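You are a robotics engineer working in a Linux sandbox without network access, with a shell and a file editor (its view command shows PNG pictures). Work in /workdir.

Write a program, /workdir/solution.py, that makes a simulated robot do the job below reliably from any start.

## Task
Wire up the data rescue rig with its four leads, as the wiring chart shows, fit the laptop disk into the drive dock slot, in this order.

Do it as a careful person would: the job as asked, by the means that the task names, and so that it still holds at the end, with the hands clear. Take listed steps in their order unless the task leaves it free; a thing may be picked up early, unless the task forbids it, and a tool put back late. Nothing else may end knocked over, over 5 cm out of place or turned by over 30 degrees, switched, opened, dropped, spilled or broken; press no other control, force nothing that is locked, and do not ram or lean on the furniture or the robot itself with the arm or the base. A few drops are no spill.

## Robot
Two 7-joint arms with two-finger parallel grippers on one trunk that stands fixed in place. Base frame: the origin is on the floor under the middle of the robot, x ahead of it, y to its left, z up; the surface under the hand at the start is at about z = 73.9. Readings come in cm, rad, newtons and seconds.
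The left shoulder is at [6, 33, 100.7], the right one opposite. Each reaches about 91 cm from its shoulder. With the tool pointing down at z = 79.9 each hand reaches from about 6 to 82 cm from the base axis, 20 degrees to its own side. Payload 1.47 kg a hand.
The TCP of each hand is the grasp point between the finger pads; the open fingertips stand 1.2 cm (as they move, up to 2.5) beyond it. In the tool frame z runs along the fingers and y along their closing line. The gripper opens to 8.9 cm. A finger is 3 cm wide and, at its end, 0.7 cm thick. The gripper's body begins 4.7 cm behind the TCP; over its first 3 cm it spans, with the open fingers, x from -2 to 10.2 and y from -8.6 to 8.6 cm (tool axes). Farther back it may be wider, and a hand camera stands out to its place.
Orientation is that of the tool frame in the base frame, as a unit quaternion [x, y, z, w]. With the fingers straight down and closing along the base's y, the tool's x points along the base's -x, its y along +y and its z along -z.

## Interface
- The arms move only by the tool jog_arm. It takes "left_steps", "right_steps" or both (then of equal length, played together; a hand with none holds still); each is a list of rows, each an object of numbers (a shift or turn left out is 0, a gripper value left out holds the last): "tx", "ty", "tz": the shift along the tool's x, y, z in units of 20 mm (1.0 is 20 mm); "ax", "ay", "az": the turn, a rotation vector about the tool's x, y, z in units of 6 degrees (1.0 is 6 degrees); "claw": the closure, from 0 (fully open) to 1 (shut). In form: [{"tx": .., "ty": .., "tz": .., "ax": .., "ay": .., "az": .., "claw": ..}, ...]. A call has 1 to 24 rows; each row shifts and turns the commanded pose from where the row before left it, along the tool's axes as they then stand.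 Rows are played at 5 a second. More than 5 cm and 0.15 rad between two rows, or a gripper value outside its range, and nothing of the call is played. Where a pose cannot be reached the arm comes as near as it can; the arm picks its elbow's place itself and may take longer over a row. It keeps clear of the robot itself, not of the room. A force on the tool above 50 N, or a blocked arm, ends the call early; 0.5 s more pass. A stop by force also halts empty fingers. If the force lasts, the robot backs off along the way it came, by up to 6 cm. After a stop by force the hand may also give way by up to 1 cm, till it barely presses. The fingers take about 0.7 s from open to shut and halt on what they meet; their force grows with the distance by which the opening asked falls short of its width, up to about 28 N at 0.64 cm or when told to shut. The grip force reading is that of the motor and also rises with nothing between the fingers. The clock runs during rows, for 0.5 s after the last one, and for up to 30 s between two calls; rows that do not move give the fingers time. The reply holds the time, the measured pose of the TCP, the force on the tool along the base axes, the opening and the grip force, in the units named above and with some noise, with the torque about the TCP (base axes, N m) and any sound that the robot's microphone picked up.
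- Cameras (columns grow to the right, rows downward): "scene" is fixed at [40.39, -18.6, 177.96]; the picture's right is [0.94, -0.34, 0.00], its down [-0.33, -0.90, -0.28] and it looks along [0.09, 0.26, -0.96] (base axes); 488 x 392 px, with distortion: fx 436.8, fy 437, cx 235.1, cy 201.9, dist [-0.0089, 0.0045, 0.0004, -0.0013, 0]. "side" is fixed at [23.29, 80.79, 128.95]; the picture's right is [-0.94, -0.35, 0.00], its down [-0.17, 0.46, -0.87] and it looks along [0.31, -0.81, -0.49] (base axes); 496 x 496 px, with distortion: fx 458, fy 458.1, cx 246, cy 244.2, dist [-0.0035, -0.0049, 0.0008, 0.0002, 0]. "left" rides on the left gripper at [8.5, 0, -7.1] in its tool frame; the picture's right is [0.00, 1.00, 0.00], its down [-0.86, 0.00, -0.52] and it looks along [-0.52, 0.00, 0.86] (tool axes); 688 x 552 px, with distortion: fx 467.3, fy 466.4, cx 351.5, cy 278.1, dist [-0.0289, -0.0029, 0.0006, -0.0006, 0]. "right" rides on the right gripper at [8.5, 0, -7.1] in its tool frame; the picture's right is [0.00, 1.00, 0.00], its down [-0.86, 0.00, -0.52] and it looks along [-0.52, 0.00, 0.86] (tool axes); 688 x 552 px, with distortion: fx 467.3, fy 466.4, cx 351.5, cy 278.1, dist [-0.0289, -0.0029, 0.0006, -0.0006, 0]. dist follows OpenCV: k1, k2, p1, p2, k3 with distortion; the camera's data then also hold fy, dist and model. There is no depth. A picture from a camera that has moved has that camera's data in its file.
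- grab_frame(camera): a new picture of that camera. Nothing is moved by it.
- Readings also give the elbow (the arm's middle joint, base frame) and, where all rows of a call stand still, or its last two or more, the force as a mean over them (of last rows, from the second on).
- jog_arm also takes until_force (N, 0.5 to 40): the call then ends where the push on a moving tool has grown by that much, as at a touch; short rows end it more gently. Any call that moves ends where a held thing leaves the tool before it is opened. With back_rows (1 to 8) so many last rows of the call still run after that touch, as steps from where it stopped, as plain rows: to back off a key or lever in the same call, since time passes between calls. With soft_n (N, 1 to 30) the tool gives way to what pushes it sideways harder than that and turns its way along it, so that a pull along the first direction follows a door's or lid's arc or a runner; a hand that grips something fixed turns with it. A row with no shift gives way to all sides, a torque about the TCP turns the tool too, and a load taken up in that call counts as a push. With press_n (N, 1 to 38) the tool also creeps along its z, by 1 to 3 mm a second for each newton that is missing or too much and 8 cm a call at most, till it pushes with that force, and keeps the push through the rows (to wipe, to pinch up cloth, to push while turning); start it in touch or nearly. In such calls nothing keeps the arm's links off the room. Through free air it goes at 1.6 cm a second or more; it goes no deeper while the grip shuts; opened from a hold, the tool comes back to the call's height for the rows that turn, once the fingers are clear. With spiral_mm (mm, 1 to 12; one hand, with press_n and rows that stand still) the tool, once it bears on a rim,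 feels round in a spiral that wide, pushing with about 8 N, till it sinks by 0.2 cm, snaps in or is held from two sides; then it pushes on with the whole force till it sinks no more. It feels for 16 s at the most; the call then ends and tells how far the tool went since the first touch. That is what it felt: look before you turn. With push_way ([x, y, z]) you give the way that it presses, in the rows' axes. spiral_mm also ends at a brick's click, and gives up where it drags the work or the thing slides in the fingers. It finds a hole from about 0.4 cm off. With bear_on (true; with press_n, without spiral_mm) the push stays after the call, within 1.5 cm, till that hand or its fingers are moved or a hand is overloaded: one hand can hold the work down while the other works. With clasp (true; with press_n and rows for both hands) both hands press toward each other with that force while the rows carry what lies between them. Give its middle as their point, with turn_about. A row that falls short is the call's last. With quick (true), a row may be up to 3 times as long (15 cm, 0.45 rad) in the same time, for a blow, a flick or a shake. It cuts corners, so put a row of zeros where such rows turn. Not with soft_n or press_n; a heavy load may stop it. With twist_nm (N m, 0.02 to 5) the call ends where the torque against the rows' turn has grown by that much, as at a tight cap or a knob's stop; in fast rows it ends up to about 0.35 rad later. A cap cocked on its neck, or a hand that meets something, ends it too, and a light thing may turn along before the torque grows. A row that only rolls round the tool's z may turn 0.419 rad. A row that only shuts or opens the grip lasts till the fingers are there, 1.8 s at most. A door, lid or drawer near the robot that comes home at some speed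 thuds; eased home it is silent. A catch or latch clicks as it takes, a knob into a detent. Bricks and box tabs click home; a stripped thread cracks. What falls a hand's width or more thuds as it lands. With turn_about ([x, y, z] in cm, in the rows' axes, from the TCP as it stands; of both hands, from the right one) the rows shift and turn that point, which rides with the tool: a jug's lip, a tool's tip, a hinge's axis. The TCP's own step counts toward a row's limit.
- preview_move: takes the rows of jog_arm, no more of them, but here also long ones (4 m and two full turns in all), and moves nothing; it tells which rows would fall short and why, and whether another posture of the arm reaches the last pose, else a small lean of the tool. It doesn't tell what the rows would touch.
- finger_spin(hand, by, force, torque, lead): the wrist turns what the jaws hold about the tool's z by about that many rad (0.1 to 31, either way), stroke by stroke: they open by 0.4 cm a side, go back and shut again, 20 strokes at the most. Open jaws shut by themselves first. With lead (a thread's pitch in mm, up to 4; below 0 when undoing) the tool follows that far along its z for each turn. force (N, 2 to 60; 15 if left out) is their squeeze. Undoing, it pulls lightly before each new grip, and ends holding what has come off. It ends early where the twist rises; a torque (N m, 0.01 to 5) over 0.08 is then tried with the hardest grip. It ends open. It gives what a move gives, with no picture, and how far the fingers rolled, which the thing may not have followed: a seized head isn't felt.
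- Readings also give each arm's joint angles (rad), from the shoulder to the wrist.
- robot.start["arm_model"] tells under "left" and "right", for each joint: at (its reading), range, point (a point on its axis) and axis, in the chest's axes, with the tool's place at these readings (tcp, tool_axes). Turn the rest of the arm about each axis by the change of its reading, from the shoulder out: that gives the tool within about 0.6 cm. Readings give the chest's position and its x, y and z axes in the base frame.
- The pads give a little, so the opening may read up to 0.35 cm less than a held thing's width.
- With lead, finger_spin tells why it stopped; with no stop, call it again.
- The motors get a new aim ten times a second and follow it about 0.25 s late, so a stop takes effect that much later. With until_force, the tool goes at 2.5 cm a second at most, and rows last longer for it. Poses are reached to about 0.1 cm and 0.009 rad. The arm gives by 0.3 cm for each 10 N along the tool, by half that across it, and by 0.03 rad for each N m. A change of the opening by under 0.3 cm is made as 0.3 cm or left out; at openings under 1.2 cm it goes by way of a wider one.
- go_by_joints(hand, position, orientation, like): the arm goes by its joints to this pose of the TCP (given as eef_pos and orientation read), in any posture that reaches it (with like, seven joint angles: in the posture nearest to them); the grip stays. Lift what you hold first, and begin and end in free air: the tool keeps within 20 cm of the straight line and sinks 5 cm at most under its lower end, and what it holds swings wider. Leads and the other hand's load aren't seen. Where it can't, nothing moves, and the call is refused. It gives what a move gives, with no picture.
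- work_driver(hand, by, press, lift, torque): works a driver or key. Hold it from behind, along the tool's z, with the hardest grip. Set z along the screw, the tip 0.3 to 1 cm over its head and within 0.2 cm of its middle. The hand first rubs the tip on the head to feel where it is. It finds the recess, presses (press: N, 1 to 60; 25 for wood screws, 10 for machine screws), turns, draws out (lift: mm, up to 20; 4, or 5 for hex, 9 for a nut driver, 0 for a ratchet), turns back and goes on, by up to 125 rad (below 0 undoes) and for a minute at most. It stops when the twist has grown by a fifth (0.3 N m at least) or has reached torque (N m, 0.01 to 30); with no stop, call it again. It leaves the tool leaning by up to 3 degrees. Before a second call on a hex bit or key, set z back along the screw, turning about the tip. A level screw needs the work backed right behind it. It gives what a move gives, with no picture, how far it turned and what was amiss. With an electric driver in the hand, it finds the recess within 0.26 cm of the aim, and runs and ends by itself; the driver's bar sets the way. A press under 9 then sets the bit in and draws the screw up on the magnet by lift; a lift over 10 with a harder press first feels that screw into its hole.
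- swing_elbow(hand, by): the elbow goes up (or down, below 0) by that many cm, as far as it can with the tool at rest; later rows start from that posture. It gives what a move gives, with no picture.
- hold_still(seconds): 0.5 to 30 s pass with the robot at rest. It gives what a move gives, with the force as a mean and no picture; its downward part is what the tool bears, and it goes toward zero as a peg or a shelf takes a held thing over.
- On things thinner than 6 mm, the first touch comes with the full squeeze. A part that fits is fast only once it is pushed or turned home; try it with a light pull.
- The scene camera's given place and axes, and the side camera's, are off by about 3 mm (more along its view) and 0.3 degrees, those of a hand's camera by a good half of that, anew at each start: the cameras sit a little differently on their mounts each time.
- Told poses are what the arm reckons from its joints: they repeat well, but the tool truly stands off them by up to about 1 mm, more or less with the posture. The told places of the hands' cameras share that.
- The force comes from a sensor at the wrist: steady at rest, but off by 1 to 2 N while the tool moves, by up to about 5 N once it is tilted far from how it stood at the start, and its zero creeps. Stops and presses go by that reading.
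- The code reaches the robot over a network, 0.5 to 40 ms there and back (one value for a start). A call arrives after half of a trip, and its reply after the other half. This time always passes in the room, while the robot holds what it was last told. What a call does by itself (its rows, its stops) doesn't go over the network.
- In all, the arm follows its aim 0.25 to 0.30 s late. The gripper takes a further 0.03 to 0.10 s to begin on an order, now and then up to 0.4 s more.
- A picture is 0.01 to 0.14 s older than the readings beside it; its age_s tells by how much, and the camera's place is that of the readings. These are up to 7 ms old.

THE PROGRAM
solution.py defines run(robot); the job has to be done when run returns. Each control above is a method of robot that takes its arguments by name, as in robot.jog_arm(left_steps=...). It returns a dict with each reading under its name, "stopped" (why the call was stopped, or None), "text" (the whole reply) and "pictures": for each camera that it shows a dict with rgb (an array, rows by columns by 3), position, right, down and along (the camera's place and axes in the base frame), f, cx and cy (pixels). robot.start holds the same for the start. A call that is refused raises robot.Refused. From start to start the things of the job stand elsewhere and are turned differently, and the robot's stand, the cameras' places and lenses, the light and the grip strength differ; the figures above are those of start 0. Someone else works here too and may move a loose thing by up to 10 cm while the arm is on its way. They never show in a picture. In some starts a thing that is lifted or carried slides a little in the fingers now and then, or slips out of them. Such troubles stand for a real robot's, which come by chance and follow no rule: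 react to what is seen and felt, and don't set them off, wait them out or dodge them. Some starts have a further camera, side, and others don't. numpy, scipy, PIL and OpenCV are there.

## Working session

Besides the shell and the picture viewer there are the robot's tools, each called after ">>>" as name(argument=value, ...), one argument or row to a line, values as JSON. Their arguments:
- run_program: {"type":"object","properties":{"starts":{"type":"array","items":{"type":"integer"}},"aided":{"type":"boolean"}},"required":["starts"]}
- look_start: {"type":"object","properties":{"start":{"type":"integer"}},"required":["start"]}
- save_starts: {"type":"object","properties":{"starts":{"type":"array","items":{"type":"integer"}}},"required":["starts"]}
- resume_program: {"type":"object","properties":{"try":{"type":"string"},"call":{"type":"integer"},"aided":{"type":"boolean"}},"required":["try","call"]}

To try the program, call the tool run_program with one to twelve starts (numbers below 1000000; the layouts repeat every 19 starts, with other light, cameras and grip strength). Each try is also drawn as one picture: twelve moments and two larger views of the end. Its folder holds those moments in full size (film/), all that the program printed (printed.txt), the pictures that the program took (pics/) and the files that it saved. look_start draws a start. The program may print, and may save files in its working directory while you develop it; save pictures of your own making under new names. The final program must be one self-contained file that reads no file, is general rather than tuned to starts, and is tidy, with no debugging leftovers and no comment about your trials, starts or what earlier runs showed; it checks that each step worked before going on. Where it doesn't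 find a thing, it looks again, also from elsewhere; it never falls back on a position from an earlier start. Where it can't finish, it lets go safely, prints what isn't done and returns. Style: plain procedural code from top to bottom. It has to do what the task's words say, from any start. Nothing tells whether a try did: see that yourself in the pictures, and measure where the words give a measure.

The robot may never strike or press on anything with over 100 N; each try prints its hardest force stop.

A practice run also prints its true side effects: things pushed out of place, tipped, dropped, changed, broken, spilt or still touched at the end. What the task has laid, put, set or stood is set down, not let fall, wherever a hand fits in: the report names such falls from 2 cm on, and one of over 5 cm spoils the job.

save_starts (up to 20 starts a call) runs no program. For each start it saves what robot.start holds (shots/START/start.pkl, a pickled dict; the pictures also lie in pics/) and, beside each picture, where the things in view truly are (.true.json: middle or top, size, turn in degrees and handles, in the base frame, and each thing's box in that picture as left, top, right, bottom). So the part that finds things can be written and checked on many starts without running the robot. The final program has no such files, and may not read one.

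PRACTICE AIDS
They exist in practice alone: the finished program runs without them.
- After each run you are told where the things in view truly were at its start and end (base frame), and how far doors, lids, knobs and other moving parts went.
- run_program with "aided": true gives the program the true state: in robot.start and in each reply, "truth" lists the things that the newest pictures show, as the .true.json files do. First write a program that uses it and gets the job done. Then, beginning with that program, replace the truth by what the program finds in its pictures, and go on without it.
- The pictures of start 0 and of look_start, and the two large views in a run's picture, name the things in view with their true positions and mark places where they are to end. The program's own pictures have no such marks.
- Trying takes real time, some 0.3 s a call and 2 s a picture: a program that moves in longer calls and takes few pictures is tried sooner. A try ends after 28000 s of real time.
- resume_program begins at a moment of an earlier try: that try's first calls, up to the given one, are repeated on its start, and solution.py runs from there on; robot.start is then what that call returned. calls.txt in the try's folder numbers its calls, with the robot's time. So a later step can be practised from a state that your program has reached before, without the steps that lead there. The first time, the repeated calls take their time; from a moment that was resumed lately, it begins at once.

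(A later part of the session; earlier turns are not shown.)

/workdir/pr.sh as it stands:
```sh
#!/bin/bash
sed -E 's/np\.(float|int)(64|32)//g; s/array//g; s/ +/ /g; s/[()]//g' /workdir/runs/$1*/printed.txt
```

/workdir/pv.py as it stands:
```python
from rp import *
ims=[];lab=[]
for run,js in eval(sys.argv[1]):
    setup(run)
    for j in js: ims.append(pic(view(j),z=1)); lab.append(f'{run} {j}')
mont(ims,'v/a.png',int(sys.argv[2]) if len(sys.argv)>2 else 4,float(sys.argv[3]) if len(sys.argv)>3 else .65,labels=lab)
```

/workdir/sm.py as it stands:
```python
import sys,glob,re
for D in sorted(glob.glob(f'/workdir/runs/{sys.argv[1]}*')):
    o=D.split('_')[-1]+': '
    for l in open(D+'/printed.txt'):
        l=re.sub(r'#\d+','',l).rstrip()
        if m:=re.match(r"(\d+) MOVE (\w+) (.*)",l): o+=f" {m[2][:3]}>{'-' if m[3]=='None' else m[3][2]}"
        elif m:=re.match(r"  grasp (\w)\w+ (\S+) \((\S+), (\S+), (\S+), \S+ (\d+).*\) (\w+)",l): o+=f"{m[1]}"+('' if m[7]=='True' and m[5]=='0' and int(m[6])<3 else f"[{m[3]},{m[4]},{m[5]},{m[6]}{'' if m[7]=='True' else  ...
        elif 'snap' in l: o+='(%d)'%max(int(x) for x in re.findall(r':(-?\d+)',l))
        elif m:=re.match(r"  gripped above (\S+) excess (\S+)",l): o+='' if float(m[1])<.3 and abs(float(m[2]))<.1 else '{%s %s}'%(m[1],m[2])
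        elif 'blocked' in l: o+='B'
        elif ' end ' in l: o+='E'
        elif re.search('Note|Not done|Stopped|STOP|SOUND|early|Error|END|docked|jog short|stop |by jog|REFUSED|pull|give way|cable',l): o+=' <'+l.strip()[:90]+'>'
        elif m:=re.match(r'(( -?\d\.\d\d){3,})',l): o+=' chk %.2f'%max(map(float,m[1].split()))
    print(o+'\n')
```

>>> run_program(
  starts=[88,89,90,91,92,93,94,95,96,104,106,103],
)

```text
start 88: the program ran to its end; ended at 540 s after 436 calls; force stops 0; side effects: none; picture: runs/026_start88/film.png
truly, at the start (base frame, cm): red power lead middle [42.3, 27.1, 74.4]; red power plug middle [52.7, 30.2, 74.7], turned -87.0 degrees; red power plug middle [53.0, 25.2, 74.7], turned -87.0 degrees; blue data lead middle [41.7, 9.4, 74.4]; blue data plug middle [49.3, 17.3, 74.6], turned -57.0 degrees; blue data plug middle [52.0, 13.1, 74.6], turned -57.0 degrees; yellow network lead middle [45.6, -9.2, 74.5]; yellow network plug middle [56.7, -9.1, 74.8], turned -103.0 degrees; yellow network plug middle [55.6, -14.0, 74.8], turned -103.0 degrees; black video lead middle [38.5, -31.1, 74.4]; black video plug middle [49.7, -22.5, 74.7], turned -73.0 degrees; black video plug middle [52.6, -32.0, 74.7], turned -73.0 degrees; laptop disk middle [51.8, 43.6, 79.8], turned 17.0 degrees; drive dock slot top [65.2, 17.9, 78.5], turned -84.0 degrees
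truly, at the end (base frame, cm): red power lead middle [47.9, 24.4, 76.6]; red power plug middle [57.3, 31.1, 78.6], turned -84.0 degrees; red power plug middle [58.5, 19.9, 78.6], turned -84.0 degrees; blue data lead middle [49.5, 8.3, 76.7]; blue data plug middle [59.1, 14.4, 78.6], turned -83.0 degrees; blue data plug middle [60.2, 4.5, 78.6], turned -84.0 degrees; yellow network lead middle [52.6, -17.9, 76.6]; yellow network plug middle [62.1, -11.0, 78.6], turned -83.0 degrees; yellow network plug middle [63.4, -22.6, 78.6], turned -84.0 degrees; black video lead middle [52.9, -22.8, 76.7]; black video plug middle [61.4, -5.8, 78.6], turned -83.0 degrees; black video plug middle [64.9, -37.5, 78.6], turned -84.0 degrees; laptop disk middle [65.2, 17.8, 83.5], turned -84.0 degrees; drive dock slot top [65.2, 17.9, 78.5], turned -84.0 degrees; return label middle [41.1, 60.0, 81.7], turned -84.0 degrees; drive stand middle [51.8, 43.6, 75.5], turned 17.0 degrees

start 89: the program ran to its end; ended at 535 s after 432 calls; force stops 0; side effects: none; picture: runs/026_start89/film.png
truly, at the start (base frame, cm): red power lead middle [44.3, 22.7, 74.3]; red power plug middle [55.2, 22.7, 74.6], turned -103.0 degrees; red power plug middle [54.1, 17.8, 74.6], turned -103.0 degrees; blue data lead middle [53.3, 7.7, 74.3]; blue data plug middle [63.7, 11.2, 74.5], turned -84.0 degrees; blue data plug middle [64.2, 6.3, 74.5], turned -84.0 degrees; yellow network lead middle [49.1, -14.0, 74.4]; yellow network plug middle [60.5, -15.9, 74.7], turned -110.0 degrees; yellow network plug middle [57.8, -20.0, 74.7], turned -108.0 degrees; black video lead middle [38.6, -22.3, 74.3]; black video plug middle [51.7, -26.9, 74.6], turned -130.0 degrees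; black video plug middle [45.9, -34.7, 74.6], turned -130.0 degrees; laptop disk middle [59.0, 33.0, 79.7], turned -16.0 degrees; drive dock slot top [74.3, 12.9, 78.4], turned -97.0 degrees; drive stand middle [59.0, 33.0, 75.4], turned -16.0 degrees
truly, at the end (base frame, cm): red power lead middle [58.9, 23.2, 76.6]; red power plug middle [69.5, 27.6, 78.5], turned -97.0 degrees; red power plug middle [68.2, 16.5, 78.5], turned -97.0 degrees; blue data lead middle [56.8, 7.2, 76.6]; blue data plug middle [67.6, 10.9, 78.5], turned -97.0 degrees; blue data plug middle [66.4, 1.1, 78.5], turned -97.0 degrees; yellow network lead middle [53.9, -19.1, 76.5]; yellow network plug middle [64.8, -14.5, 78.5], turned -96.0 degrees; yellow network plug middle [63.4, -26.1, 78.5], turned -97.0 degrees; black video lead middle [53.1, -23.9, 76.6]; black video plug middle [65.2, -9.3, 78.5], turned -96.0 degrees; black video plug middle [61.4, -40.9, 78.5], turned -97.0 degrees; laptop disk middle [74.3, 12.9, 83.4], turned -97.0 degrees; drive dock slot top [74.3, 12.9, 78.4], turned -97.0 degrees; drive stand middle [58.9, 33.0, 75.4], turned -16.0 degrees; return label middle [60.2, 59.4, 81.6], turned -97.0 degrees

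start 90: the program ran to its end; ended at 1005 s after 679 calls; force stops 0; side effects: none; picture: runs/026_start90/film.png
truly, at the start (base frame, cm): red power lead middle [47.9, 23.5, 73.6]; red power plug middle [58.3, 26.7, 73.9], turned -86.0 degrees; red power plug middle [58.7, 21.7, 73.9], turned -86.0 degrees; blue data lead middle [48.6, 3.7, 73.6]; blue data plug middle [59.5, 3.5, 73.8], turned -104.0 degrees; blue data plug middle [58.3, -1.3, 73.8], turned -104.0 degrees; yellow network lead middle [47.9, -24.3, 73.6]; yellow network plug middle [56.0, -16.7, 74.0], turned -60.0 degrees; yellow network plug middle [58.5, -21.0, 74.0], turned -60.0 degrees; black video lead middle [44.3, -43.1, 73.6]; black video plug middle [53.3, -32.2, 73.8], turned -60.0 degrees; black video plug middle [58.3, -40.9, 73.8], turned -60.0 degrees; laptop disk middle [50.3, 32.8, 79.0], turned -1.0 degrees; drive dock slot top [72.7, 10.5, 77.7], turned -93.0 degrees; drive stand middle [50.3, 32.8, 74.7], turned -1.0 degrees
truly, at the end (base frame, cm): red power lead middle [56.6, 19.7, 75.8]; red power plug middle [66.9, 24.8, 77.8], turned -92.0 degrees; red power plug middle [66.4, 13.6, 77.8], turned -93.0 degrees; blue data lead middle [55.7, 3.6, 75.8]; blue data plug middle [66.2, 8.0, 77.8], turned -92.0 degrees; blue data plug middle [65.7, -1.8, 77.8], turned -93.0 degrees; yellow network lead middle [54.7, -22.8, 75.7]; yellow network plug middle [65.2, -17.4, 77.8], turned -92.0 degrees; yellow network plug middle [64.7, -29.1, 77.8], turned -93.0 degrees; black video lead middle [56.9, -27.4, 77.3]; black video plug middle [65.1, -12.2, 77.8], turned -95.0 degrees; black video plug middle [63.8, -44.1, 77.8], turned -93.0 degrees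; laptop disk middle [72.8, 10.6, 82.7], turned -93.0 degrees; drive dock slot top [72.7, 10.5, 77.7], turned -93.0 degrees; drive stand middle [50.2, 32.8, 74.7], turned -1.0 degrees; label feeder middle [60.5, 55.7, 77.0], turned -93.0 degrees

start 91: the program ran to its end; ended at 624 s after 468 calls; force stops 0; side effects: none; picture: runs/026_start91/film.png
truly, at the start (base frame, cm): red power lead middle [34.8, 29.2, 74.5]; red power plug middle [44.7, 24.6, 74.8], turned -128.0 degrees; red power plug middle [41.6, 20.7, 74.8], turned -128.0 degrees; blue data lead middle [41.8, 8.7, 74.5]; blue data plug middle [51.8, 13.1, 74.7], turned -79.0 degrees; blue data plug middle [52.7, 8.2, 74.7], turned -79.0 degrees; yellow network lead middle [31.5, -1.4, 74.6]; yellow network plug middle [42.7, -0.9, 74.9], turned -100.0 degrees; yellow network plug middle [41.7, -5.8, 74.9], turned -100.0 degrees; black video lead middle [30.0, -28.5, 74.5]; black video plug middle [41.0, -19.5, 74.8], turned -71.0 degrees; black video plug middle [44.2, -29.0, 74.8], turned -71.0 degrees; laptop disk middle [46.7, 39.8, 80.0], turned -24.0 degrees; drive dock slot top [63.6, 20.3, 78.6], turned -90.0 degrees; drive stand middle [46.7, 39.8, 75.6], turned -24.0 degrees; wiring chart middle [84.9, -1.5, 91.3], turned -87.0 degrees
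truly, at the end (base frame, cm): red power lead middle [47.0, 28.7, 76.7]; red power plug middle [57.1, 34.3, 78.7], turned -90.0 degrees; red power plug middle [57.1, 23.1, 78.7], turned -90.0 degrees; blue data lead middle [46.9, 12.6, 76.7]; blue data plug middle [57.1, 17.5, 78.7], turned -90.0 degrees; blue data plug middle [57.1, 7.6, 78.7], turned -90.0 degrees; yellow network lead middle [47.1, -13.8, 76.7]; yellow network plug middle [57.3, -8.0, 78.7], turned -90.0 degrees; yellow network plug middle [57.4, -19.6, 78.7], turned -90.0 degrees; black video lead middle [46.9, -18.7, 76.8]; black video plug middle [57.1, -2.8, 78.7], turned -90.0 degrees; black video plug middle [57.2, -34.7, 78.7], turned -90.0 degrees; laptop disk middle [63.5, 20.3, 83.6], turned -90.0 degrees; drive dock slot top [63.6, 20.3, 78.6], turned -90.0 degrees; drive stand middle [46.6, 39.8, 75.6], turned -24.0 degrees; return label middle [44.1, 64.8, 81.8], turned -90.0 degrees

start 92: the program ran to its end; ended at 538 s after 437 calls; force stops 0; side effects: none; picture: runs/026_start92/film.png
truly, at the start (base frame, cm): red power lead middle [44.4, 20.7, 73.7]; red power plug middle [52.4, 28.1, 74.0], turned -61.0 degrees; red power plug middle [54.9, 23.7, 74.0], turned -61.0 degrees; blue data lead middle [42.4, 7.4, 73.7]; blue data plug middle [53.2, 6.1, 73.9], turned -110.0 degrees; blue data plug middle [51.5, 1.4, 73.9], turned -110.0 degrees; yellow network lead middle [38.7, -7.1, 73.8]; yellow network plug middle [49.5, -4.3, 74.1], turned -88.0 degrees; yellow network plug middle [49.6, -9.3, 74.1], turned -88.0 degrees; black video lead middle [41.8, -26.9, 73.7]; black video plug middle [55.0, -21.6, 74.0], turned -89.0 degrees; black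 video plug middle [55.2, -31.6, 74.0], turned -89.0 degrees; laptop disk middle [54.1, 40.6, 79.1], turned -16.0 degrees; drive dock slot top [67.7, 16.0, 77.8], turned -92.0 degrees; drive stand middle [54.1, 40.6, 74.8], turned -16.0 degrees
truly, at the end (base frame, cm): red power lead middle [51.4, 24.9, 75.9]; red power plug middle [61.7, 30.2, 77.9], turned -92.0 degrees; red power plug middle [61.3, 19.0, 77.9], turned -92.0 degrees; blue data lead middle [50.8, 8.7, 76.0]; blue data plug middle [61.1, 13.4, 77.9], turned -92.0 degrees; blue data plug middle [60.8, 3.5, 77.9], turned -92.0 degrees; yellow network lead middle [50.0, -17.6, 75.9]; yellow network plug middle [60.5, -12.1, 77.9], turned -92.0 degrees; yellow network plug middle [60.1, -23.8, 77.9], turned -92.0 degrees; black video lead middle [49.6, -22.5, 76.0]; black video plug middle [60.4, -6.9, 77.9], turned -92.0 degrees; black video plug middle [59.3, -38.8, 77.9], turned -92.0 degrees; laptop disk middle [67.7, 16.0, 82.8], turned -92.0 degrees; drive dock slot top [67.7, 16.0, 77.8], turned -92.0 degrees; drive stand middle [54.1, 40.6, 74.8], turned -16.0 degrees; return label middle [49.8, 61.1, 81.0], turned -92.0 degrees

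start 93: the program ran to its end; ended at 586 s after 461 calls; force stops 0; side effects: none; picture: runs/026_start93/film.png
truly, at the start (base frame, cm): red power lead middle [42.2, 20.0, 74.9]; red power plug middle [52.3, 24.2, 75.2], turned -81.0 degrees; red power plug middle [53.1, 19.2, 75.2], turned -81.0 degrees; blue data lead middle [45.1, 1.4, 74.9]; blue data plug middle [55.5, -1.9, 75.1], turned -120.0 degrees; blue data plug middle [53.0, -6.2, 75.1], turned -120.0 degrees; yellow network lead middle [43.3, -7.2, 74.9]; yellow network plug middle [53.5, -11.6, 75.3], turned -127.0 degrees; yellow network plug middle [50.5, -15.6, 75.3], turned -126.0 degrees; black video lead middle [30.8, -41.2, 74.8]; black video plug middle [39.1, -29.7, 75.1], turned -57.0 degrees; black video plug middle [44.6, -38.1, 75.1], turned -57.0 degrees; laptop disk middle [49.5, 33.5, 80.3], turned 12.0 degrees; drive dock slot top [67.0, 9.8, 79.0], turned -91.0 degrees; drive stand middle [49.5, 33.5, 76.0], turned 12.0 degrees; return label middle [48.4, 54.6, 82.1], turned -91.0 degrees
truly, at the end (base frame, cm): red power lead middle [50.6, 18.5, 77.1]; red power plug middle [60.8, 23.9, 79.1], turned -91.0 degrees; red power plug middle [60.6, 12.7, 79.1], turned -91.0 degrees; blue data lead middle [50.2, 2.3, 77.1]; blue data plug middle [60.5, 7.1, 79.1], turned -91.0 degrees; blue data plug middle [60.3, -2.8, 79.1], turned -91.0 degrees; yellow network lead middle [49.9, -24.0, 77.0]; yellow network plug middle [60.2, -18.4, 79.1], turned -91.0 degrees; yellow network plug middle [60.0, -30.1, 79.1], turned -91.0 degrees; black video lead middle [49.6, -29.0, 77.1]; black video plug middle [60.1, -13.2, 79.1], turned -91.0 degrees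; black video plug middle [59.6, -45.1, 79.1], turned -91.0 degrees; laptop disk middle [67.1, 9.7, 84.0], turned -91.0 degrees; drive dock slot top [67.0, 9.8, 79.0], turned -91.0 degrees; return label middle [48.4, 54.6, 82.1], turned -91.0 degrees; drive stand middle [49.5, 33.5, 76.0], turned 12.0 degrees

start 94: the program ran to its end; ended at 603 s after 477 calls; force stops 0; side effects: none; picture: runs/026_start94/film.png
truly, at the start (base frame, cm): red power lead middle [50.1, 24.2, 73.9]; red power plug middle [61.2, 25.8, 74.2], turned -112.0 degrees; red power plug middle [59.3, 21.2, 74.2], turned -112.0 degrees; blue data lead middle [45.8, 5.8, 73.9]; blue data plug middle [56.7, 6.2, 74.1], turned -101.0 degrees; blue data plug middle [55.7, 1.3, 74.1], turned -101.0 degrees; yellow network lead middle [42.6, -7.8, 73.9]; yellow network plug middle [53.5, -5.6, 74.3], turned -92.0 degrees; yellow network plug middle [53.4, -10.6, 74.3], turned -91.0 degrees; black video lead middle [28.8, -20.0, 73.7]; black video plug middle [43.0, -19.0, 74.1], turned -106.0 degrees; black video plug middle [40.2, -28.6, 74.1], turned -106.0 degrees; laptop disk middle [50.3, 31.3, 79.3], turned -44.0 degrees; drive dock slot top [69.5, 9.3, 78.0], turned -97.0 degrees; drive stand middle [50.3, 31.3, 75.0], turned -44.0 degrees
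truly, at the end (base frame, cm): red power lead middle [54.3, 17.7, 76.1]; red power plug middle [64.8, 24.0, 78.1], turned -97.0 degrees; red power plug middle [63.4, 12.9, 78.1], turned -97.0 degrees; blue data lead middle [52.0, 3.6, 76.1]; blue data plug middle [62.7, 7.3, 78.1], turned -97.0 degrees; blue data plug middle [61.6, -2.5, 78.1], turned -97.0 degrees; yellow network lead middle [49.0, -22.5, 76.0]; yellow network plug middle [59.9, -18.1, 78.1], turned -97.0 degrees; yellow network plug middle [58.5, -29.6, 78.1], turned -97.0 degrees; black video lead middle [48.2, -27.4, 76.1]; black video plug middle [60.3, -12.8, 78.1], turned -97.0 degrees; black video plug middle [56.5, -44.5, 78.1], turned -97.0 degrees; laptop disk middle [69.5, 9.2, 83.0], turned -97.0 degrees; drive dock slot top [69.5, 9.3, 78.0], turned -97.0 degrees; drive stand middle [50.2, 31.3, 75.0], turned -44.0 degrees; return label middle [55.6, 55.8, 81.1], turned -97.0 degrees

start 95: the program ran to its end; ended at 570 s after 464 calls; force stops 0; side effects: none; picture: runs/026_start95/film.png
truly, at the start (base frame, cm): red power lead middle [38.6, 25.1, 75.1]; red power plug middle [47.1, 32.0, 75.4], turned -64.0 degrees; red power plug middle [49.3, 27.5, 75.4], turned -64.0 degrees; blue data lead middle [42.6, 2.2, 75.2]; blue data plug middle [51.8, 8.0, 75.3], turned -71.0 degrees; blue data plug middle [53.5, 3.3, 75.3], turned -70.0 degrees; yellow network lead middle [46.4, -0.9, 75.1]; yellow network plug middle [57.5, -3.9, 75.5], turned -118.0 degrees; yellow network plug middle [54.2, -8.3, 75.5], turned -115.0 degrees; black video lead middle [34.6, -23.2, 75.0]; black video plug middle [46.8, -16.0, 75.4], turned -80.0 degrees; black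 video plug middle [48.5, -25.8, 75.4], turned -80.0 degrees; laptop disk middle [43.0, 40.7, 80.5], turned -14.0 degrees; drive dock slot top [67.4, 23.1, 79.2], turned -89.0 degrees; drive stand middle [43.0, 40.7, 76.2], turned -14.0 degrees; return label middle [46.9, 67.0, 82.4], turned -89.0 degrees
truly, at the end (base frame, cm): red power lead middle [50.7, 31.0, 77.3]; red power plug middle [60.6, 36.9, 79.3], turned -88.0 degrees; red power plug middle [60.9, 25.7, 79.3], turned -88.0 degrees; blue data lead middle [51.0, 14.8, 77.3]; blue data plug middle [61.0, 20.1, 79.3], turned -89.0 degrees; blue data plug middle [61.3, 10.2, 79.3], turned -89.0 degrees; yellow network lead middle [51.8, -11.5, 77.3]; yellow network plug middle [61.9, -5.4, 79.3], turned -88.0 degrees; yellow network plug middle [62.2, -17.1, 79.3], turned -89.0 degrees; black video lead middle [51.7, -16.5, 77.4]; black video plug middle [61.6, -0.2, 79.3], turned -88.0 degrees; black video plug middle [62.4, -32.1, 79.3], turned -89.0 degrees; laptop disk middle [67.4, 23.1, 84.2], turned -89.0 degrees; drive dock slot top [67.4, 23.1, 79.2], turned -89.0 degrees; drive stand middle [43.0, 40.7, 76.2], turned -14.0 degrees; return label middle [46.9, 67.0, 82.4], turned -89.0 degrees

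start 96: the program ran to its end; ended at 516 s after 428 calls; force stops 0; side effects: none; picture: runs/026_start96/film.png
truly, at the start (base frame, cm): red power lead middle [35.7, 11.8, 74.6]; red power plug middle [46.6, 11.6, 74.9], turned -104.0 degrees; red power plug middle [45.3, 6.7, 74.9], turned -104.0 degrees; blue data lead middle [42.4, 3.0, 74.5]; blue data plug middle [52.3, -1.7, 74.8], turned -128.0 degrees; blue data plug middle [49.2, -5.6, 74.8], turned -128.0 degrees; yellow network lead middle [32.5, -26.4, 74.6]; yellow network plug middle [43.4, -24.2, 75.0], turned -92.0 degrees; yellow network plug middle [43.2, -29.2, 75.0], turned -92.0 degrees; black video lead middle [28.9, -44.8, 74.5]; black video plug middle [39.0, -34.9, 74.8], turned -66.0 degrees; black video plug middle [43.0, -44.1, 74.8], turned -66.0 degrees; laptop disk middle [55.6, 27.5, 80.0], turned -26.0 degrees; drive dock slot top [64.3, 1.3, 78.7], turned -92.0 degrees; drive stand middle [55.6, 27.5, 75.6], turned -26.0 degrees; wiring chart middle [83.2, -14.1, 91.4], turned -91.0 degrees
truly, at the end (base frame, cm): red power lead middle [48.1, 10.4, 76.8]; red power plug middle [58.5, 15.6, 78.8], turned -92.0 degrees; red power plug middle [58.0, 4.4, 78.8], turned -92.0 degrees; blue data lead middle [47.3, -5.7, 76.8]; blue data plug middle [57.7, -1.2, 78.8], turned -92.0 degrees; blue data plug middle [57.3, -11.1, 78.7], turned -92.0 degrees; yellow network lead middle [46.3, -32.1, 76.7]; yellow network plug middle [56.8, -26.7, 78.8], turned -92.0 degrees; yellow network plug middle [56.3, -38.4, 78.8], turned -93.0 degrees; black video lead middle [45.9, -37.0, 76.8]; black video plug middle [56.9, -21.5, 78.8], turned -92.0 degrees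; black video plug middle [55.5, -53.4, 78.7], turned -93.0 degrees; laptop disk middle [64.3, 1.3, 83.7], turned -93.0 degrees; drive dock slot top [64.3, 1.3, 78.7], turned -92.0 degrees; return label middle [46.8, 46.6, 81.8], turned -92.0 degrees; label feeder middle [51.9, 46.4, 78.0], turned -92.0 degrees

start 104: the program ran to its end; ended at 565 s after 467 calls; force stops 0; side effects: none; picture: runs/026_start104/film.png
truly, at the start (base frame, cm): red power lead middle [38.8, 30.7, 73.6]; red power plug middle [49.9, 31.6, 73.9], turned -109.0 degrees; red power plug middle [48.3, 26.9, 73.9], turned -109.0 degrees; blue data lead middle [38.5, 21.0, 73.6]; blue data plug middle [48.5, 16.7, 73.8], turned -126.0 degrees; blue data plug middle [45.6, 12.6, 73.8], turned -126.0 degrees; yellow network lead middle [38.9, -14.6, 73.9]; yellow network plug middle [47.5, -7.2, 74.0], turned -64.0 degrees; yellow network plug middle [49.6, -11.9, 74.0], turned -61.0 degrees; black video lead middle [34.7, -17.3, 73.5]; black video plug middle [48.4, -20.1, 73.8], turned -117.0 degrees; black video plug middle [43.8, -28.0, 73.8], turned -118.0 degrees; laptop disk middle [36.1, 36.2, 79.0], turned -5.0 degrees; drive dock slot top [62.3, 16.8, 77.7], turned -95.0 degrees; drive stand middle [36.1, 36.2, 74.7], turned -5.0 degrees; return label middle [46.6, 62.7, 80.8], turned -95.0 degrees
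truly, at the end (base frame, cm): red power lead middle [46.6, 25.3, 75.8]; red power plug middle [57.0, 31.2, 77.8], turned -95.0 degrees; red power plug middle [56.1, 20.1, 77.8], turned -95.0 degrees; blue data lead middle [45.0, 10.4, 75.8]; blue data plug middle [55.6, 14.5, 77.8], turned -95.0 degrees; blue data plug middle [54.8, 4.6, 77.8], turned -95.0 degrees; yellow network lead middle [43.0, -15.9, 75.7]; yellow network plug middle [53.7, -11.0, 77.7], turned -95.0 degrees; yellow network plug middle [52.7, -22.6, 77.8], turned -95.0 degrees; black video lead middle [42.3, -20.8, 75.8]; black video plug middle [53.9, -5.7, 77.8], turned -94.0 degrees; black video plug middle [51.3, -37.5, 77.7], turned -95.0 degrees; laptop disk middle [62.3, 16.7, 82.7], turned -95.0 degrees; drive dock slot top [62.3, 16.8, 77.7], turned -95.0 degrees; drive stand middle [36.1, 36.2, 74.7], turned -5.0 degrees; return label middle [46.6, 62.7, 80.8], turned -95.0 degrees

start 106: the program ran to its end; ended at 695 s after 518 calls; force stops 0; side effects: none; picture: runs/026_start106/film.png
truly, at the start (base frame, cm): red power lead middle [42.2, 16.1, 74.2]; red power plug middle [52.1, 20.7, 74.5], turned -78.0 degrees; red power plug middle [53.2, 15.8, 74.5], turned -78.0 degrees; blue data lead middle [43.7, 2.7, 74.3]; blue data plug middle [53.2, 8.0, 74.4], turned -73.0 degrees; blue data plug middle [54.6, 3.2, 74.4], turned -73.0 degrees; yellow network lead middle [37.2, -1.8, 74.3]; yellow network plug middle [47.8, -4.6, 74.6], turned -120.0 degrees; yellow network plug middle [45.6, -9.1, 74.6], turned -118.0 degrees; black video lead middle [41.1, -27.3, 74.2]; black video plug middle [55.2, -28.9, 74.5], turned -117.0 degrees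; black video plug middle [50.7, -37.8, 74.5], turned -117.0 degrees; laptop disk middle [55.8, 38.4, 79.6], turned -1.0 degrees; drive dock slot top [69.7, 15.7, 78.3], turned -92.0 degrees
truly, at the end (base frame, cm): red power lead middle [53.4, 24.6, 76.4]; red power plug middle [63.7, 29.9, 78.4], turned -92.0 degrees; red power plug middle [63.4, 18.7, 78.4], turned -92.0 degrees; blue data lead middle [52.9, 7.6, 76.4]; blue data plug middle [63.2, 13.1, 78.4], turned -92.0 degrees; blue data plug middle [62.9, 3.2, 78.4], turned -92.0 degrees; yellow network lead middle [52.4, -17.1, 76.3]; yellow network plug middle [62.7, -12.4, 78.4], turned -92.0 degrees; yellow network plug middle [62.4, -24.1, 78.4], turned -92.0 degrees; black video lead middle [51.9, -22.9, 76.4]; black video plug middle [62.6, -7.2, 78.4], turned -91.0 degrees; black video plug middle [61.8, -39.0, 78.4], turned -92.0 degrees; laptop disk middle [69.7, 15.7, 83.3], turned -92.0 degrees; drive dock slot top [69.7, 15.7, 78.3], turned -92.0 degrees; drive stand middle [55.8, 38.4, 75.3], turned -1.0 degrees; return label middle [51.5, 60.7, 81.5], turned -92.0 degrees

start 103: the program ran to its end; ended at 579 s after 467 calls; force stops 0; side effects: none; picture: runs/026_start103/film.png
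truly, at the start (base frame, cm): red power lead middle [45.8, 17.2, 74.5]; red power plug middle [56.6, 19.1, 74.8], turned -94.0 degrees; red power plug middle [56.3, 14.1, 74.8], turned -94.0 degrees; blue data lead middle [41.2, 4.3, 74.4]; blue data plug middle [49.3, 11.7, 74.7], turned -61.0 degrees; blue data plug middle [51.8, 7.3, 74.7], turned -61.0 degrees; yellow network lead middle [43.4, -18.5, 74.5]; yellow network plug middle [54.4, -17.4, 74.9], turned -98.0 degrees; yellow network plug middle [53.8, -22.4, 74.9], turned -98.0 degrees; black video lead middle [38.2, -30.5, 74.4]; black video plug middle [51.7, -26.1, 74.7], turned -93.0 degrees; black video plug middle [51.3, -36.1, 74.7], turned -93.0 degrees; laptop disk middle [49.1, 36.7, 79.9], turned 18.0 degrees; drive dock slot top [67.3, 14.1, 78.6], turned -91.0 degrees; drive stand middle [49.1, 36.7, 75.5], turned 18.0 degrees
truly, at the end (base frame, cm): red power lead middle [50.8, 22.7, 76.6]; red power plug middle [61.0, 28.2, 78.6], turned -91.0 degrees; red power plug middle [60.9, 17.0, 78.7], turned -91.0 degrees; blue data lead middle [50.5, 6.6, 76.7]; blue data plug middle [60.8, 11.4, 78.7], turned -91.0 degrees; blue data plug middle [60.7, 1.5, 78.6], turned -91.0 degrees; yellow network lead middle [50.4, -19.8, 76.6]; yellow network plug middle [60.7, -14.1, 78.7], turned -90.0 degrees; yellow network plug middle [60.6, -25.8, 78.7], turned -91.0 degrees; black video lead middle [50.1, -24.7, 76.7]; black video plug middle [60.5, -8.9, 78.7], turned -91.0 degrees; black video plug middle [60.2, -40.8, 78.6], turned -91.0 degrees; laptop disk middle [67.2, 14.1, 83.6], turned -90.0 degrees; drive dock slot top [67.3, 14.1, 78.6], turned -91.0 degrees; drive stand middle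 [49.0, 36.7, 75.5], turned 18.0 degrees; return label middle [48.4, 58.9, 81.7], turned -91.0 degrees
```

```bash
cd /workdir && python sm.py 026
```

```text
start103:  bla>Sr(17) bla>-r[2.0,0,0,0 aside] yel>Br(14) yel>Rr(10) bla>Rr(17) red>-l[2.0,0,0,1 aside] blu>Rl(15) blu>Dl(10) red>Pl{0.41 0.01}(16) red>Dl(18) chk 0.33 <docked [ 0.    0.02 -0.  ] 0.79> <END 8 579>

start104:  bla>Sr(11) bla>-r[2.5,0,0,0 aside] yel>Br{0.33 -0.02}(9) yel>Rl(17) bla>Rr(11) blu>Rl(11) blu>Dl(17) red>Dl(10) red>Pl(13) chk 0.34 <docked [-0.    0.08 -0.14] 0.73> <END 8 564>

start106:  bla>Sr(15) yel>Br(12) yel>Rl[2.0,10,0,44](12) bla>Rr(20) blu>Dl(13) red>-l[2.0,0,0,0 aside] blu>R <cable right [-12.45 -21.1    0.4 ] [-15.9   -7.53   0.4 ] 105 True> blu>Rr(20) red>Pl(20) red>Dl(12) chk 0.34 <docked [0.   0.03 0.04] 0.79> <END 8 695>

start88:  bla>Sr(17) bla>-r[2.0,0,0,0 aside] yel>Br(12) yel>Rl(13) bla>Rr(13) blu>Rl(16) blu>Dl(15) red>Dl(16) red>Pl(17) chk 0.31 <docked [ 0.    0.03 -0.14] 0.74> <END 8 540>

start89:  bla>Sr(13) bla>-r[2.0,0,0,0 aside] yel>Br(10) yel>Rr(19) bla>Rr(24) blu>Rr(11) blu>Dl(11) red>Dl(20) red>Pl(8) chk 0.33 <docked [0.   0.03 0.03] 0.77> <END 8 535>

start90:  bla>Sr(14) yel>Br(10) yel>Rr[1.2,0,180,0 aside] <Note: a yellow plug moved under the hand> yel>Rr[0.2,0,180,0 aside] <Note: a yellow plug moved under the hand> yel>Rr[2.0,10,180,0 aside] yel>Rr[2.0,0,180,0] <Note: a yellow plug moved under the hand> yel>Rr[2.5,0,180,0] <Note: a yellow plug slid in the fingers> yel>Rr[0.2,0,180,0 aside] <Note: a yellow plug moved under the hand> bla>Rr[2.0,0,180,0](10) blu>Rr(15) blu>Dr[3.2,10,0,0 aside] blu>Dl(11) red>Dl(10) red>Pl(13) yel>Rr[2.5,10,0,4](19) <give way [-3.6  3.1 -5.4] [ 62.44 -17.35  83.86]> chk 0.36 <docked [ 0.   -0.01  0.18] 0.77> <END 8 1005>

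start91:  bla>Sr(12) bla>-r[2.0,0,0,0 aside] yel>Br(11) yel>Rl(13) bla>Rr(17) blu>Rl[2.0,0,0,3](9) blu>Dl(13) red>Pl(14) red>Dl(8) chk 0.36 <docked [-0.   -0.03 -0.07] 0.76> <END 8 624>

start92:  bla>Sr(18) bla>-r[2.0,0,0,0 aside] yel>Br(18) yel>Rl(11) bla>Rr(12) blu>Dl(16) blu>Rr(19) red>Dl(18) red>Pl(20) chk 0.33 <docked [0.   0.05 0.09] 0.77> <END 8 538>

start93:  bla>Sr(14) bla>-r[2.0,0,0,0 aside] yel>Br(14) yel>Rr(10) bla>Rr(17) blu>Dr(16) blu>Rr(9) red>Dl(14) red>Pl(9) chk 0.28 <docked [-0.   -0.01  0.16] 0.78> <END 8 586>

start94:  bla>Sr(15) bla>-r[2.0,0,0,0 aside] yel>Br(10) yel>Rl(12) bla>Rr(13) blu>Rl(13) blu>Dl(13) red>Dl(13) red>Pl(13) chk 0.33 <docked [ 0.   -0.06  0.07] 0.78> <END 8 603>

start95:  bla>Sr(11) bla>-r[2.0,0,0,0 aside] yel>Br(13) yel>Rl(16) bla>Rr(21) blu>Dl(12) blu>Rr(17) red>Dl(20) red>Pl(15) chk 0.35 <docked [-0.    0.02 -0.07] 0.73> <END 8 570>

start96:  bla>Sr(13) bla>-r[2.0,0,0,0 aside] yel>Br(11) yel>Rr(12) bla>Rr(10) blu>Rr(10) blu>Dr(10) red>Dl(9) red>Pl(17) chk 0.34 <docked [-0.   -0.05  0.09] 0.78> <END 8 516>
```

View /workdir/runs/026_start90/film.png

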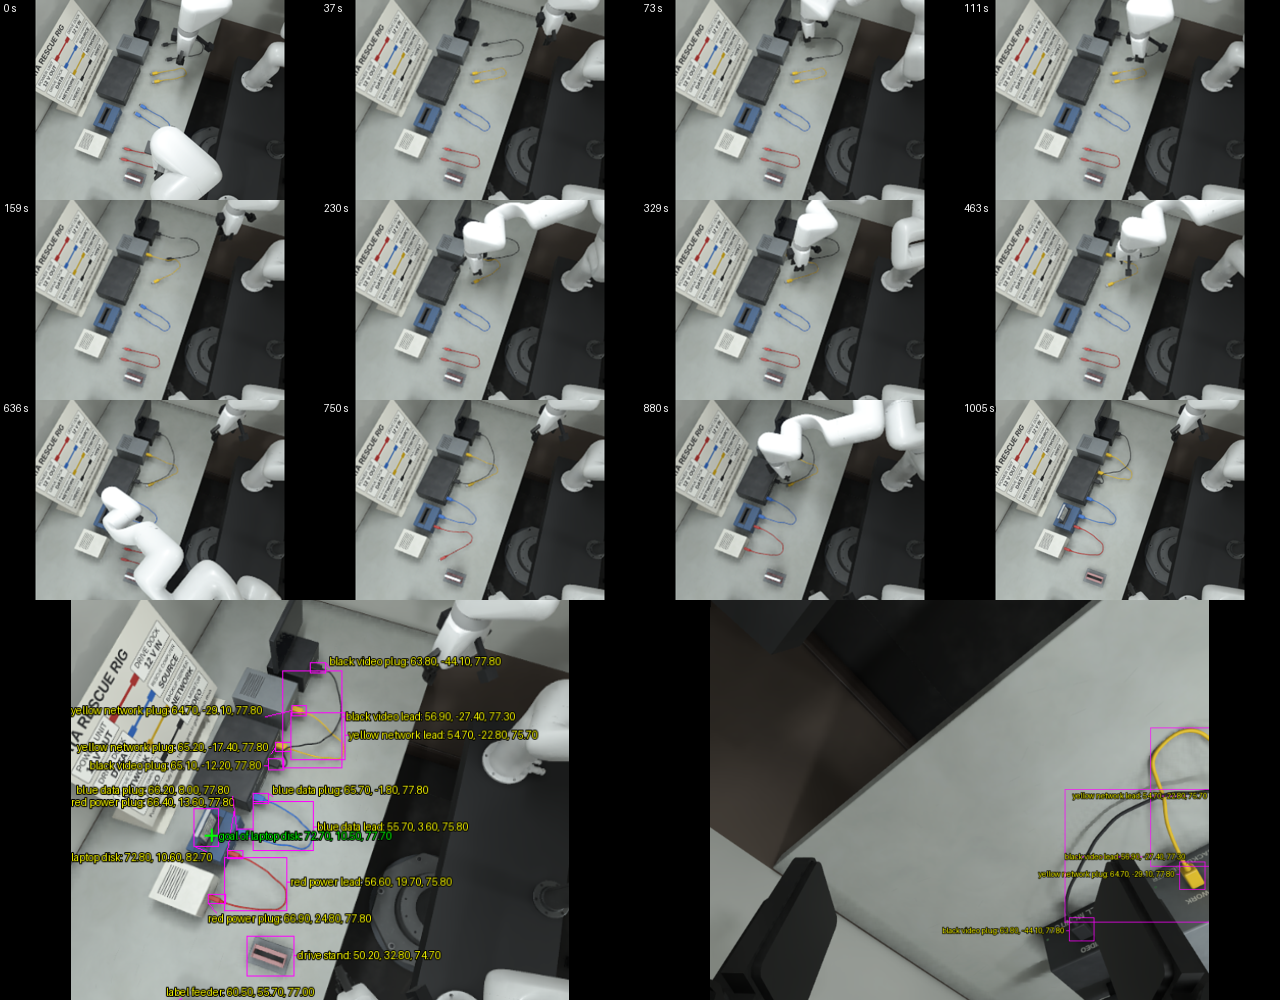

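```bash
cd /workdir && ./pr.sh 026_start90 | cut -c1-170 | sed -n 9,90p
```

```text
#8disk [49.63 31.64 75.54] [50.18 32.44 74.13] 89.0 0.79
#9 found black [[-11.23, -43.13], 30, 1.97, [ -5.87, -51.56], 30, 1.59]
 found yellow [[ -6.69, -31.76], 30, 1.86, [ -9.43, -27.55], 30, 1.84]
53 MOVE black 'SMALL MONITOR', 'VIDEO'
#10 again [ 0.25 0.04 -0.34] 1.89 free [-0.08 0.19 -0.93] 0.95
 grasp right 1 2.0, 0, 0, 1.5, 0, 2.3 True 0.5
#11 again [0.03 0.02 0.17] 1.83 free [-0.04 0.11 -1.58] 1.0
 gripped above 0.14 excess 0.02 27.8
#12 held [ 0.02 0.05 -0.09] 0.99 [349.37 388.48]
#13 held [ 0. 0.07 -0.34] 0.99 [349.38 388.28]
 socket [0.01 0.01] 0.93
0.85:1 0.68:5 0.56:10 0.41:14 0.12:13 -0.09:14 snap [-13.7 1.1 0.3]
#14 found yellow [[ -6.73, -31.7 ], 30, 1.89, [ -9.46, -27.5 ], 30, 1.86]
 found black [[-11.19, -43.06], 29, 1.94]
107 MOVE yellow 'BACKUP SERVER', 'NETWORK'
#15 again [ 0. -0.05 0.09] 1.9 free [ 0.03 0.02 -3.49] 0.99
 grasp right 1 2.0, 0, 0, 1.5, 0, 3.1 True 1.8
#16 again [0.16 0.02 0.18] 1.93 free [ 0.04 0. -3.02] 1.0
 gripped above 0.15 excess 0.00 27.4
#17 held [ 0.25 -0.04 -2.07] 0.94 [349.46 394.71]
#18 held [ 0.23 -0.05 -1.43] 0.97 [349.71 394.2 ]
 socket [ 0.18 -0.04] 0.87
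1.20:-0 1.02:3 0.78:4 0.60:7 0.39:9 0.19:10 snap [-9.9 0.6 1. ]
#19 found yellow [[ -9.33, -27.24], 45, 1.75]
 found black [[-11.13, -43.09], 29, 1.34]
#20 found blue [[ -7.66, -12.66], -14, 1.91, [-6.67, -7.78], -14, 1.78]
176 MOVE yellow 'RESCUE COMPUTER', 'NETWORK'
#21 again [-0.49 0.04 0.29] 1.54 free [ -0.06 0.3 -18.51] 0.97
 grasp right -1 1.2, 0, 180, 1.5, 0, 1.3 False 8.8
#22 again [-0.26 -0.02 0.41] 1.55 free [-0. -0.12 2.96] 0.85
Note: a yellow plug moved under the hand
#23 found yellow [[ -9.34, -27.23], 45, 1.75]
 found black [[-11.13, -43.07], 28, 1.34]
#24 found blue [[ -7.67, -12.64], -14, 1.9, [-6.67, -7.82], -14, 1.77]
205 MOVE yellow 'RESCUE COMPUTER', 'NETWORK'
#25 again [-0.45 -0.05 0.06] 1.54 free [ -0.05 0.31 -17.13] 0.95
#26 again [-0.62 0.03 0.72] 1.49 free [ -0.05 0.26 -18.23] 0.97
 grasp right -1 0.2, 0, 180, 1.5, 0, 0.8 False 9.3
#27 again [-0.31 0.01 -0.2 ] 1.51 free [ 0. -0.15 3.75] 0.82
Note: a yellow plug moved under the hand
#28 found yellow [[ -9.35, -27.25], 45, 1.77]
 found black [[-11.14, -43.1 ], 29, 1.33]
#29 found blue [[ -7.69, -12.67], -14, 1.91, [-6.58, -7.71], -14, 1.78]
242 MOVE yellow 'RESCUE COMPUTER', 'NETWORK'
#30 again [-0.43 -0.03 -0.02] 1.52 free [ -0.04 0.35 -18.11] 0.97
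#31 again [-0.28 0.05 0.52] 1.59 free [ 0.02 -0.05 2.14] 0.83
 grasp right -1 2.0, 10, 180, 1.5, 0, 0.8 False 8.8
#32 again [-0.03 -0.06 0.07] 1.56 free [ 0.03 -0.09 2.79] 0.82
 gripped above 0.20 excess 0.00 27.5
#33 held [-0.02 -0.15 4.28] 0.78 [349.25 354.08]
 carry at 3.2
#34 found yellow [[ -5.67, -26.24], 39, 1.85]
 found black [[-11.17, -43.06], 29, 1.94]
#35 found blue [[ -7.67, -12.65], -13, 1.91, [-6.7, -7.8], -14, 1.79]
304 MOVE yellow 'RESCUE COMPUTER', 'NETWORK'
#36 again [-0.46 -0.01 0.48] 1.7 free [ -0.11 0.18 -17.31] 0.93
#37 again [-0.6 0.05 0.05] 1.62 free [ -0.1 0.15 -17.22] 0.97
#38 again [ 0.06 -0.02 -0.25] 1.89 free [-0.01 0.05 -1.77] 0.98
 grasp right -1 2.0, 0, 180, 1.5, 0, 0.6 True 4.6
#39 again [-0.84 -0.03 0.31] 1.55 free [ -0.02 0.26 -17.24] 0.9
Note: a yellow plug moved under the hand
#40 found yellow [[ -5.7 , -26.24], 39, 1.84]
 found black [[-11.19, -43.06], 29, 1.93]
#41 found blue [[ -7.69, -12.66], -14, 1.9, [-6.64, -7.69], -14, 1.79]
362 MOVE yellow 'RESCUE COMPUTER', 'NETWORK'
#42 again [-0.42 -0.03 -0.01] 1.69 free [ -0.1 0.19 -16.58] 0.92
#43 again [-0.59 -0.01 0.04] 1.65 free [ -0.09 0.16 -17.19] 0.97
#44 again [ 0.09 0.04 -0.11] 1.9 free [-0. 0.04 -1.69] 0.98
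 grasp right -1 2.5, 0, 180, 1.5, 0, 0.6 True 4.8
#45 again [-0.23 -0.05 0.15] 1.73 free [-0.05 -0.1 1.15] 0.84
 gripped above 0.18 excess 0.00 27.6
#46 held [-0.34 -0.19 2.96] 0.8 [349.17 352.57]
#47 held [ 0.24 -0.36 10.36] 0.56 [349. 333.92]
Note: a yellow plug slid in the fingers
#48 found yellow [[ -7.03, -24.47], 43, 1.85]
436 MOVE yellow 'RESCUE COMPUTER', 'NETWORK'
#49 again [-0.46 -0.01 0.1 ] 1.57 free [ -0.1 0.17 -16.74] 0.94
#50 again [-0.61 -0.01 0.29] 1.57 free [ -0.04 0.27 -17.73] 0.96
 grasp right -1 0.2, 0, 180, 1.5, 0, 0.6 False 15.7
#51 again [-0.2 -0.02 -0.49] 1.6 free [ 0.01 -0.15 3.97] 0.82
Note: a yellow plug moved under the hand
#52 found black [[-11.2 , -43.03], 29, 1.97]
```

```bash
cd /workdir && cat rp.py && python pv.py "(('026*90',(21,22,36,38,39,45,46,47)),)" 4 .6
```

```text
import sol,pickle,glob,re,dev,os,sys; from sol import *; from mont import mont
np.set_printoptions(precision=2,suppress=True,linewidth=170,legacy="1.25")
def setup(run):
    global F,LOG
    D=glob.glob(f'runs/{run}')[0]; d=pickle.load(open('shots/0/start.pkl','rb'))
    vars(job).update(reading=d,fitted={},views=[],shifts=Counter(),devices={},stand=None,disk=None,table=74)
    job.hands={n:make_hand(n,d) for n in ('right','left')}
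    LOG=pickle.load(open(D+'/log.pkl','rb'))
    F=[f for f in sorted(glob.glob(D+'/pics/*.png'),key=lambda f:int(f.split('/')[-1].split('_')[0])) if '/000_' not in f]
    return LOG
def view(i):
    e=LOG[i]; h=job.hands[e['hand']]; job.reading[h.name+'_grip_width']=e['opening']; h.mount=e['mount']; vars(job).update(e['job'])
    if 'reading' in e: job.reading.update(e['reading'])
    for n,a in e.get('arms',{}).items(): vars(job.hands[n]).update(a)
    h.load=e['load'] and SimpleNamespace(**e['load'])
    v=hand_view(h,dev.load(F[i])); v.hand=h; return v
def pic(v,layer=None,pose=None,colour=None,z=3,half=110,pts=None):
    a=(v.rgb.clip(0,1.2)/1.2)**.6 if layer is None else np.dstack([layer.clip(0,1)]*3)
    im=cv2.resize((a[:,:,::-1]*255).astype(np.uint8),None,fx=z,fy=z,interpolation=cv2.INTER_CUBIC)
    if colour:
        for p in project(v,placed(pose,outline(v,pose,*plug_shape(colour))[0])): cv2.circle(im,(int((p[0]+.5)*z),int((p[1]+.5)*z)),1,(0,255,0),-1)
    if pts is not None:
        for p in project(v,pts): cv2.circle(im,(int((p[0]+.5)*z),int((p[1]+.5)*z)),1,(255,0,255),-1)
    if pose is not None:
        c=project(v,placed(pose,(-1.8,0,0)))*z; im=cv2.getRectSubPix(im,(int(1.3*half*z),2*half*z),tuple(map(float,c)))
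    return im[::-1,::-1].copy()
if __name__=='__main__':
    setup(sys.argv[1]); I=eval(sys.argv[2])
    mont([pic(view(i),z=1) for i in I],'v/a.png',int(sys.argv[3]) if len(sys.argv)>3 else 3,float(sys.argv[4]) if len(sys.argv)>4 else .7,labels=[f"{i} call {F[i].split('/')[-1][:3]}" for i in I])
```

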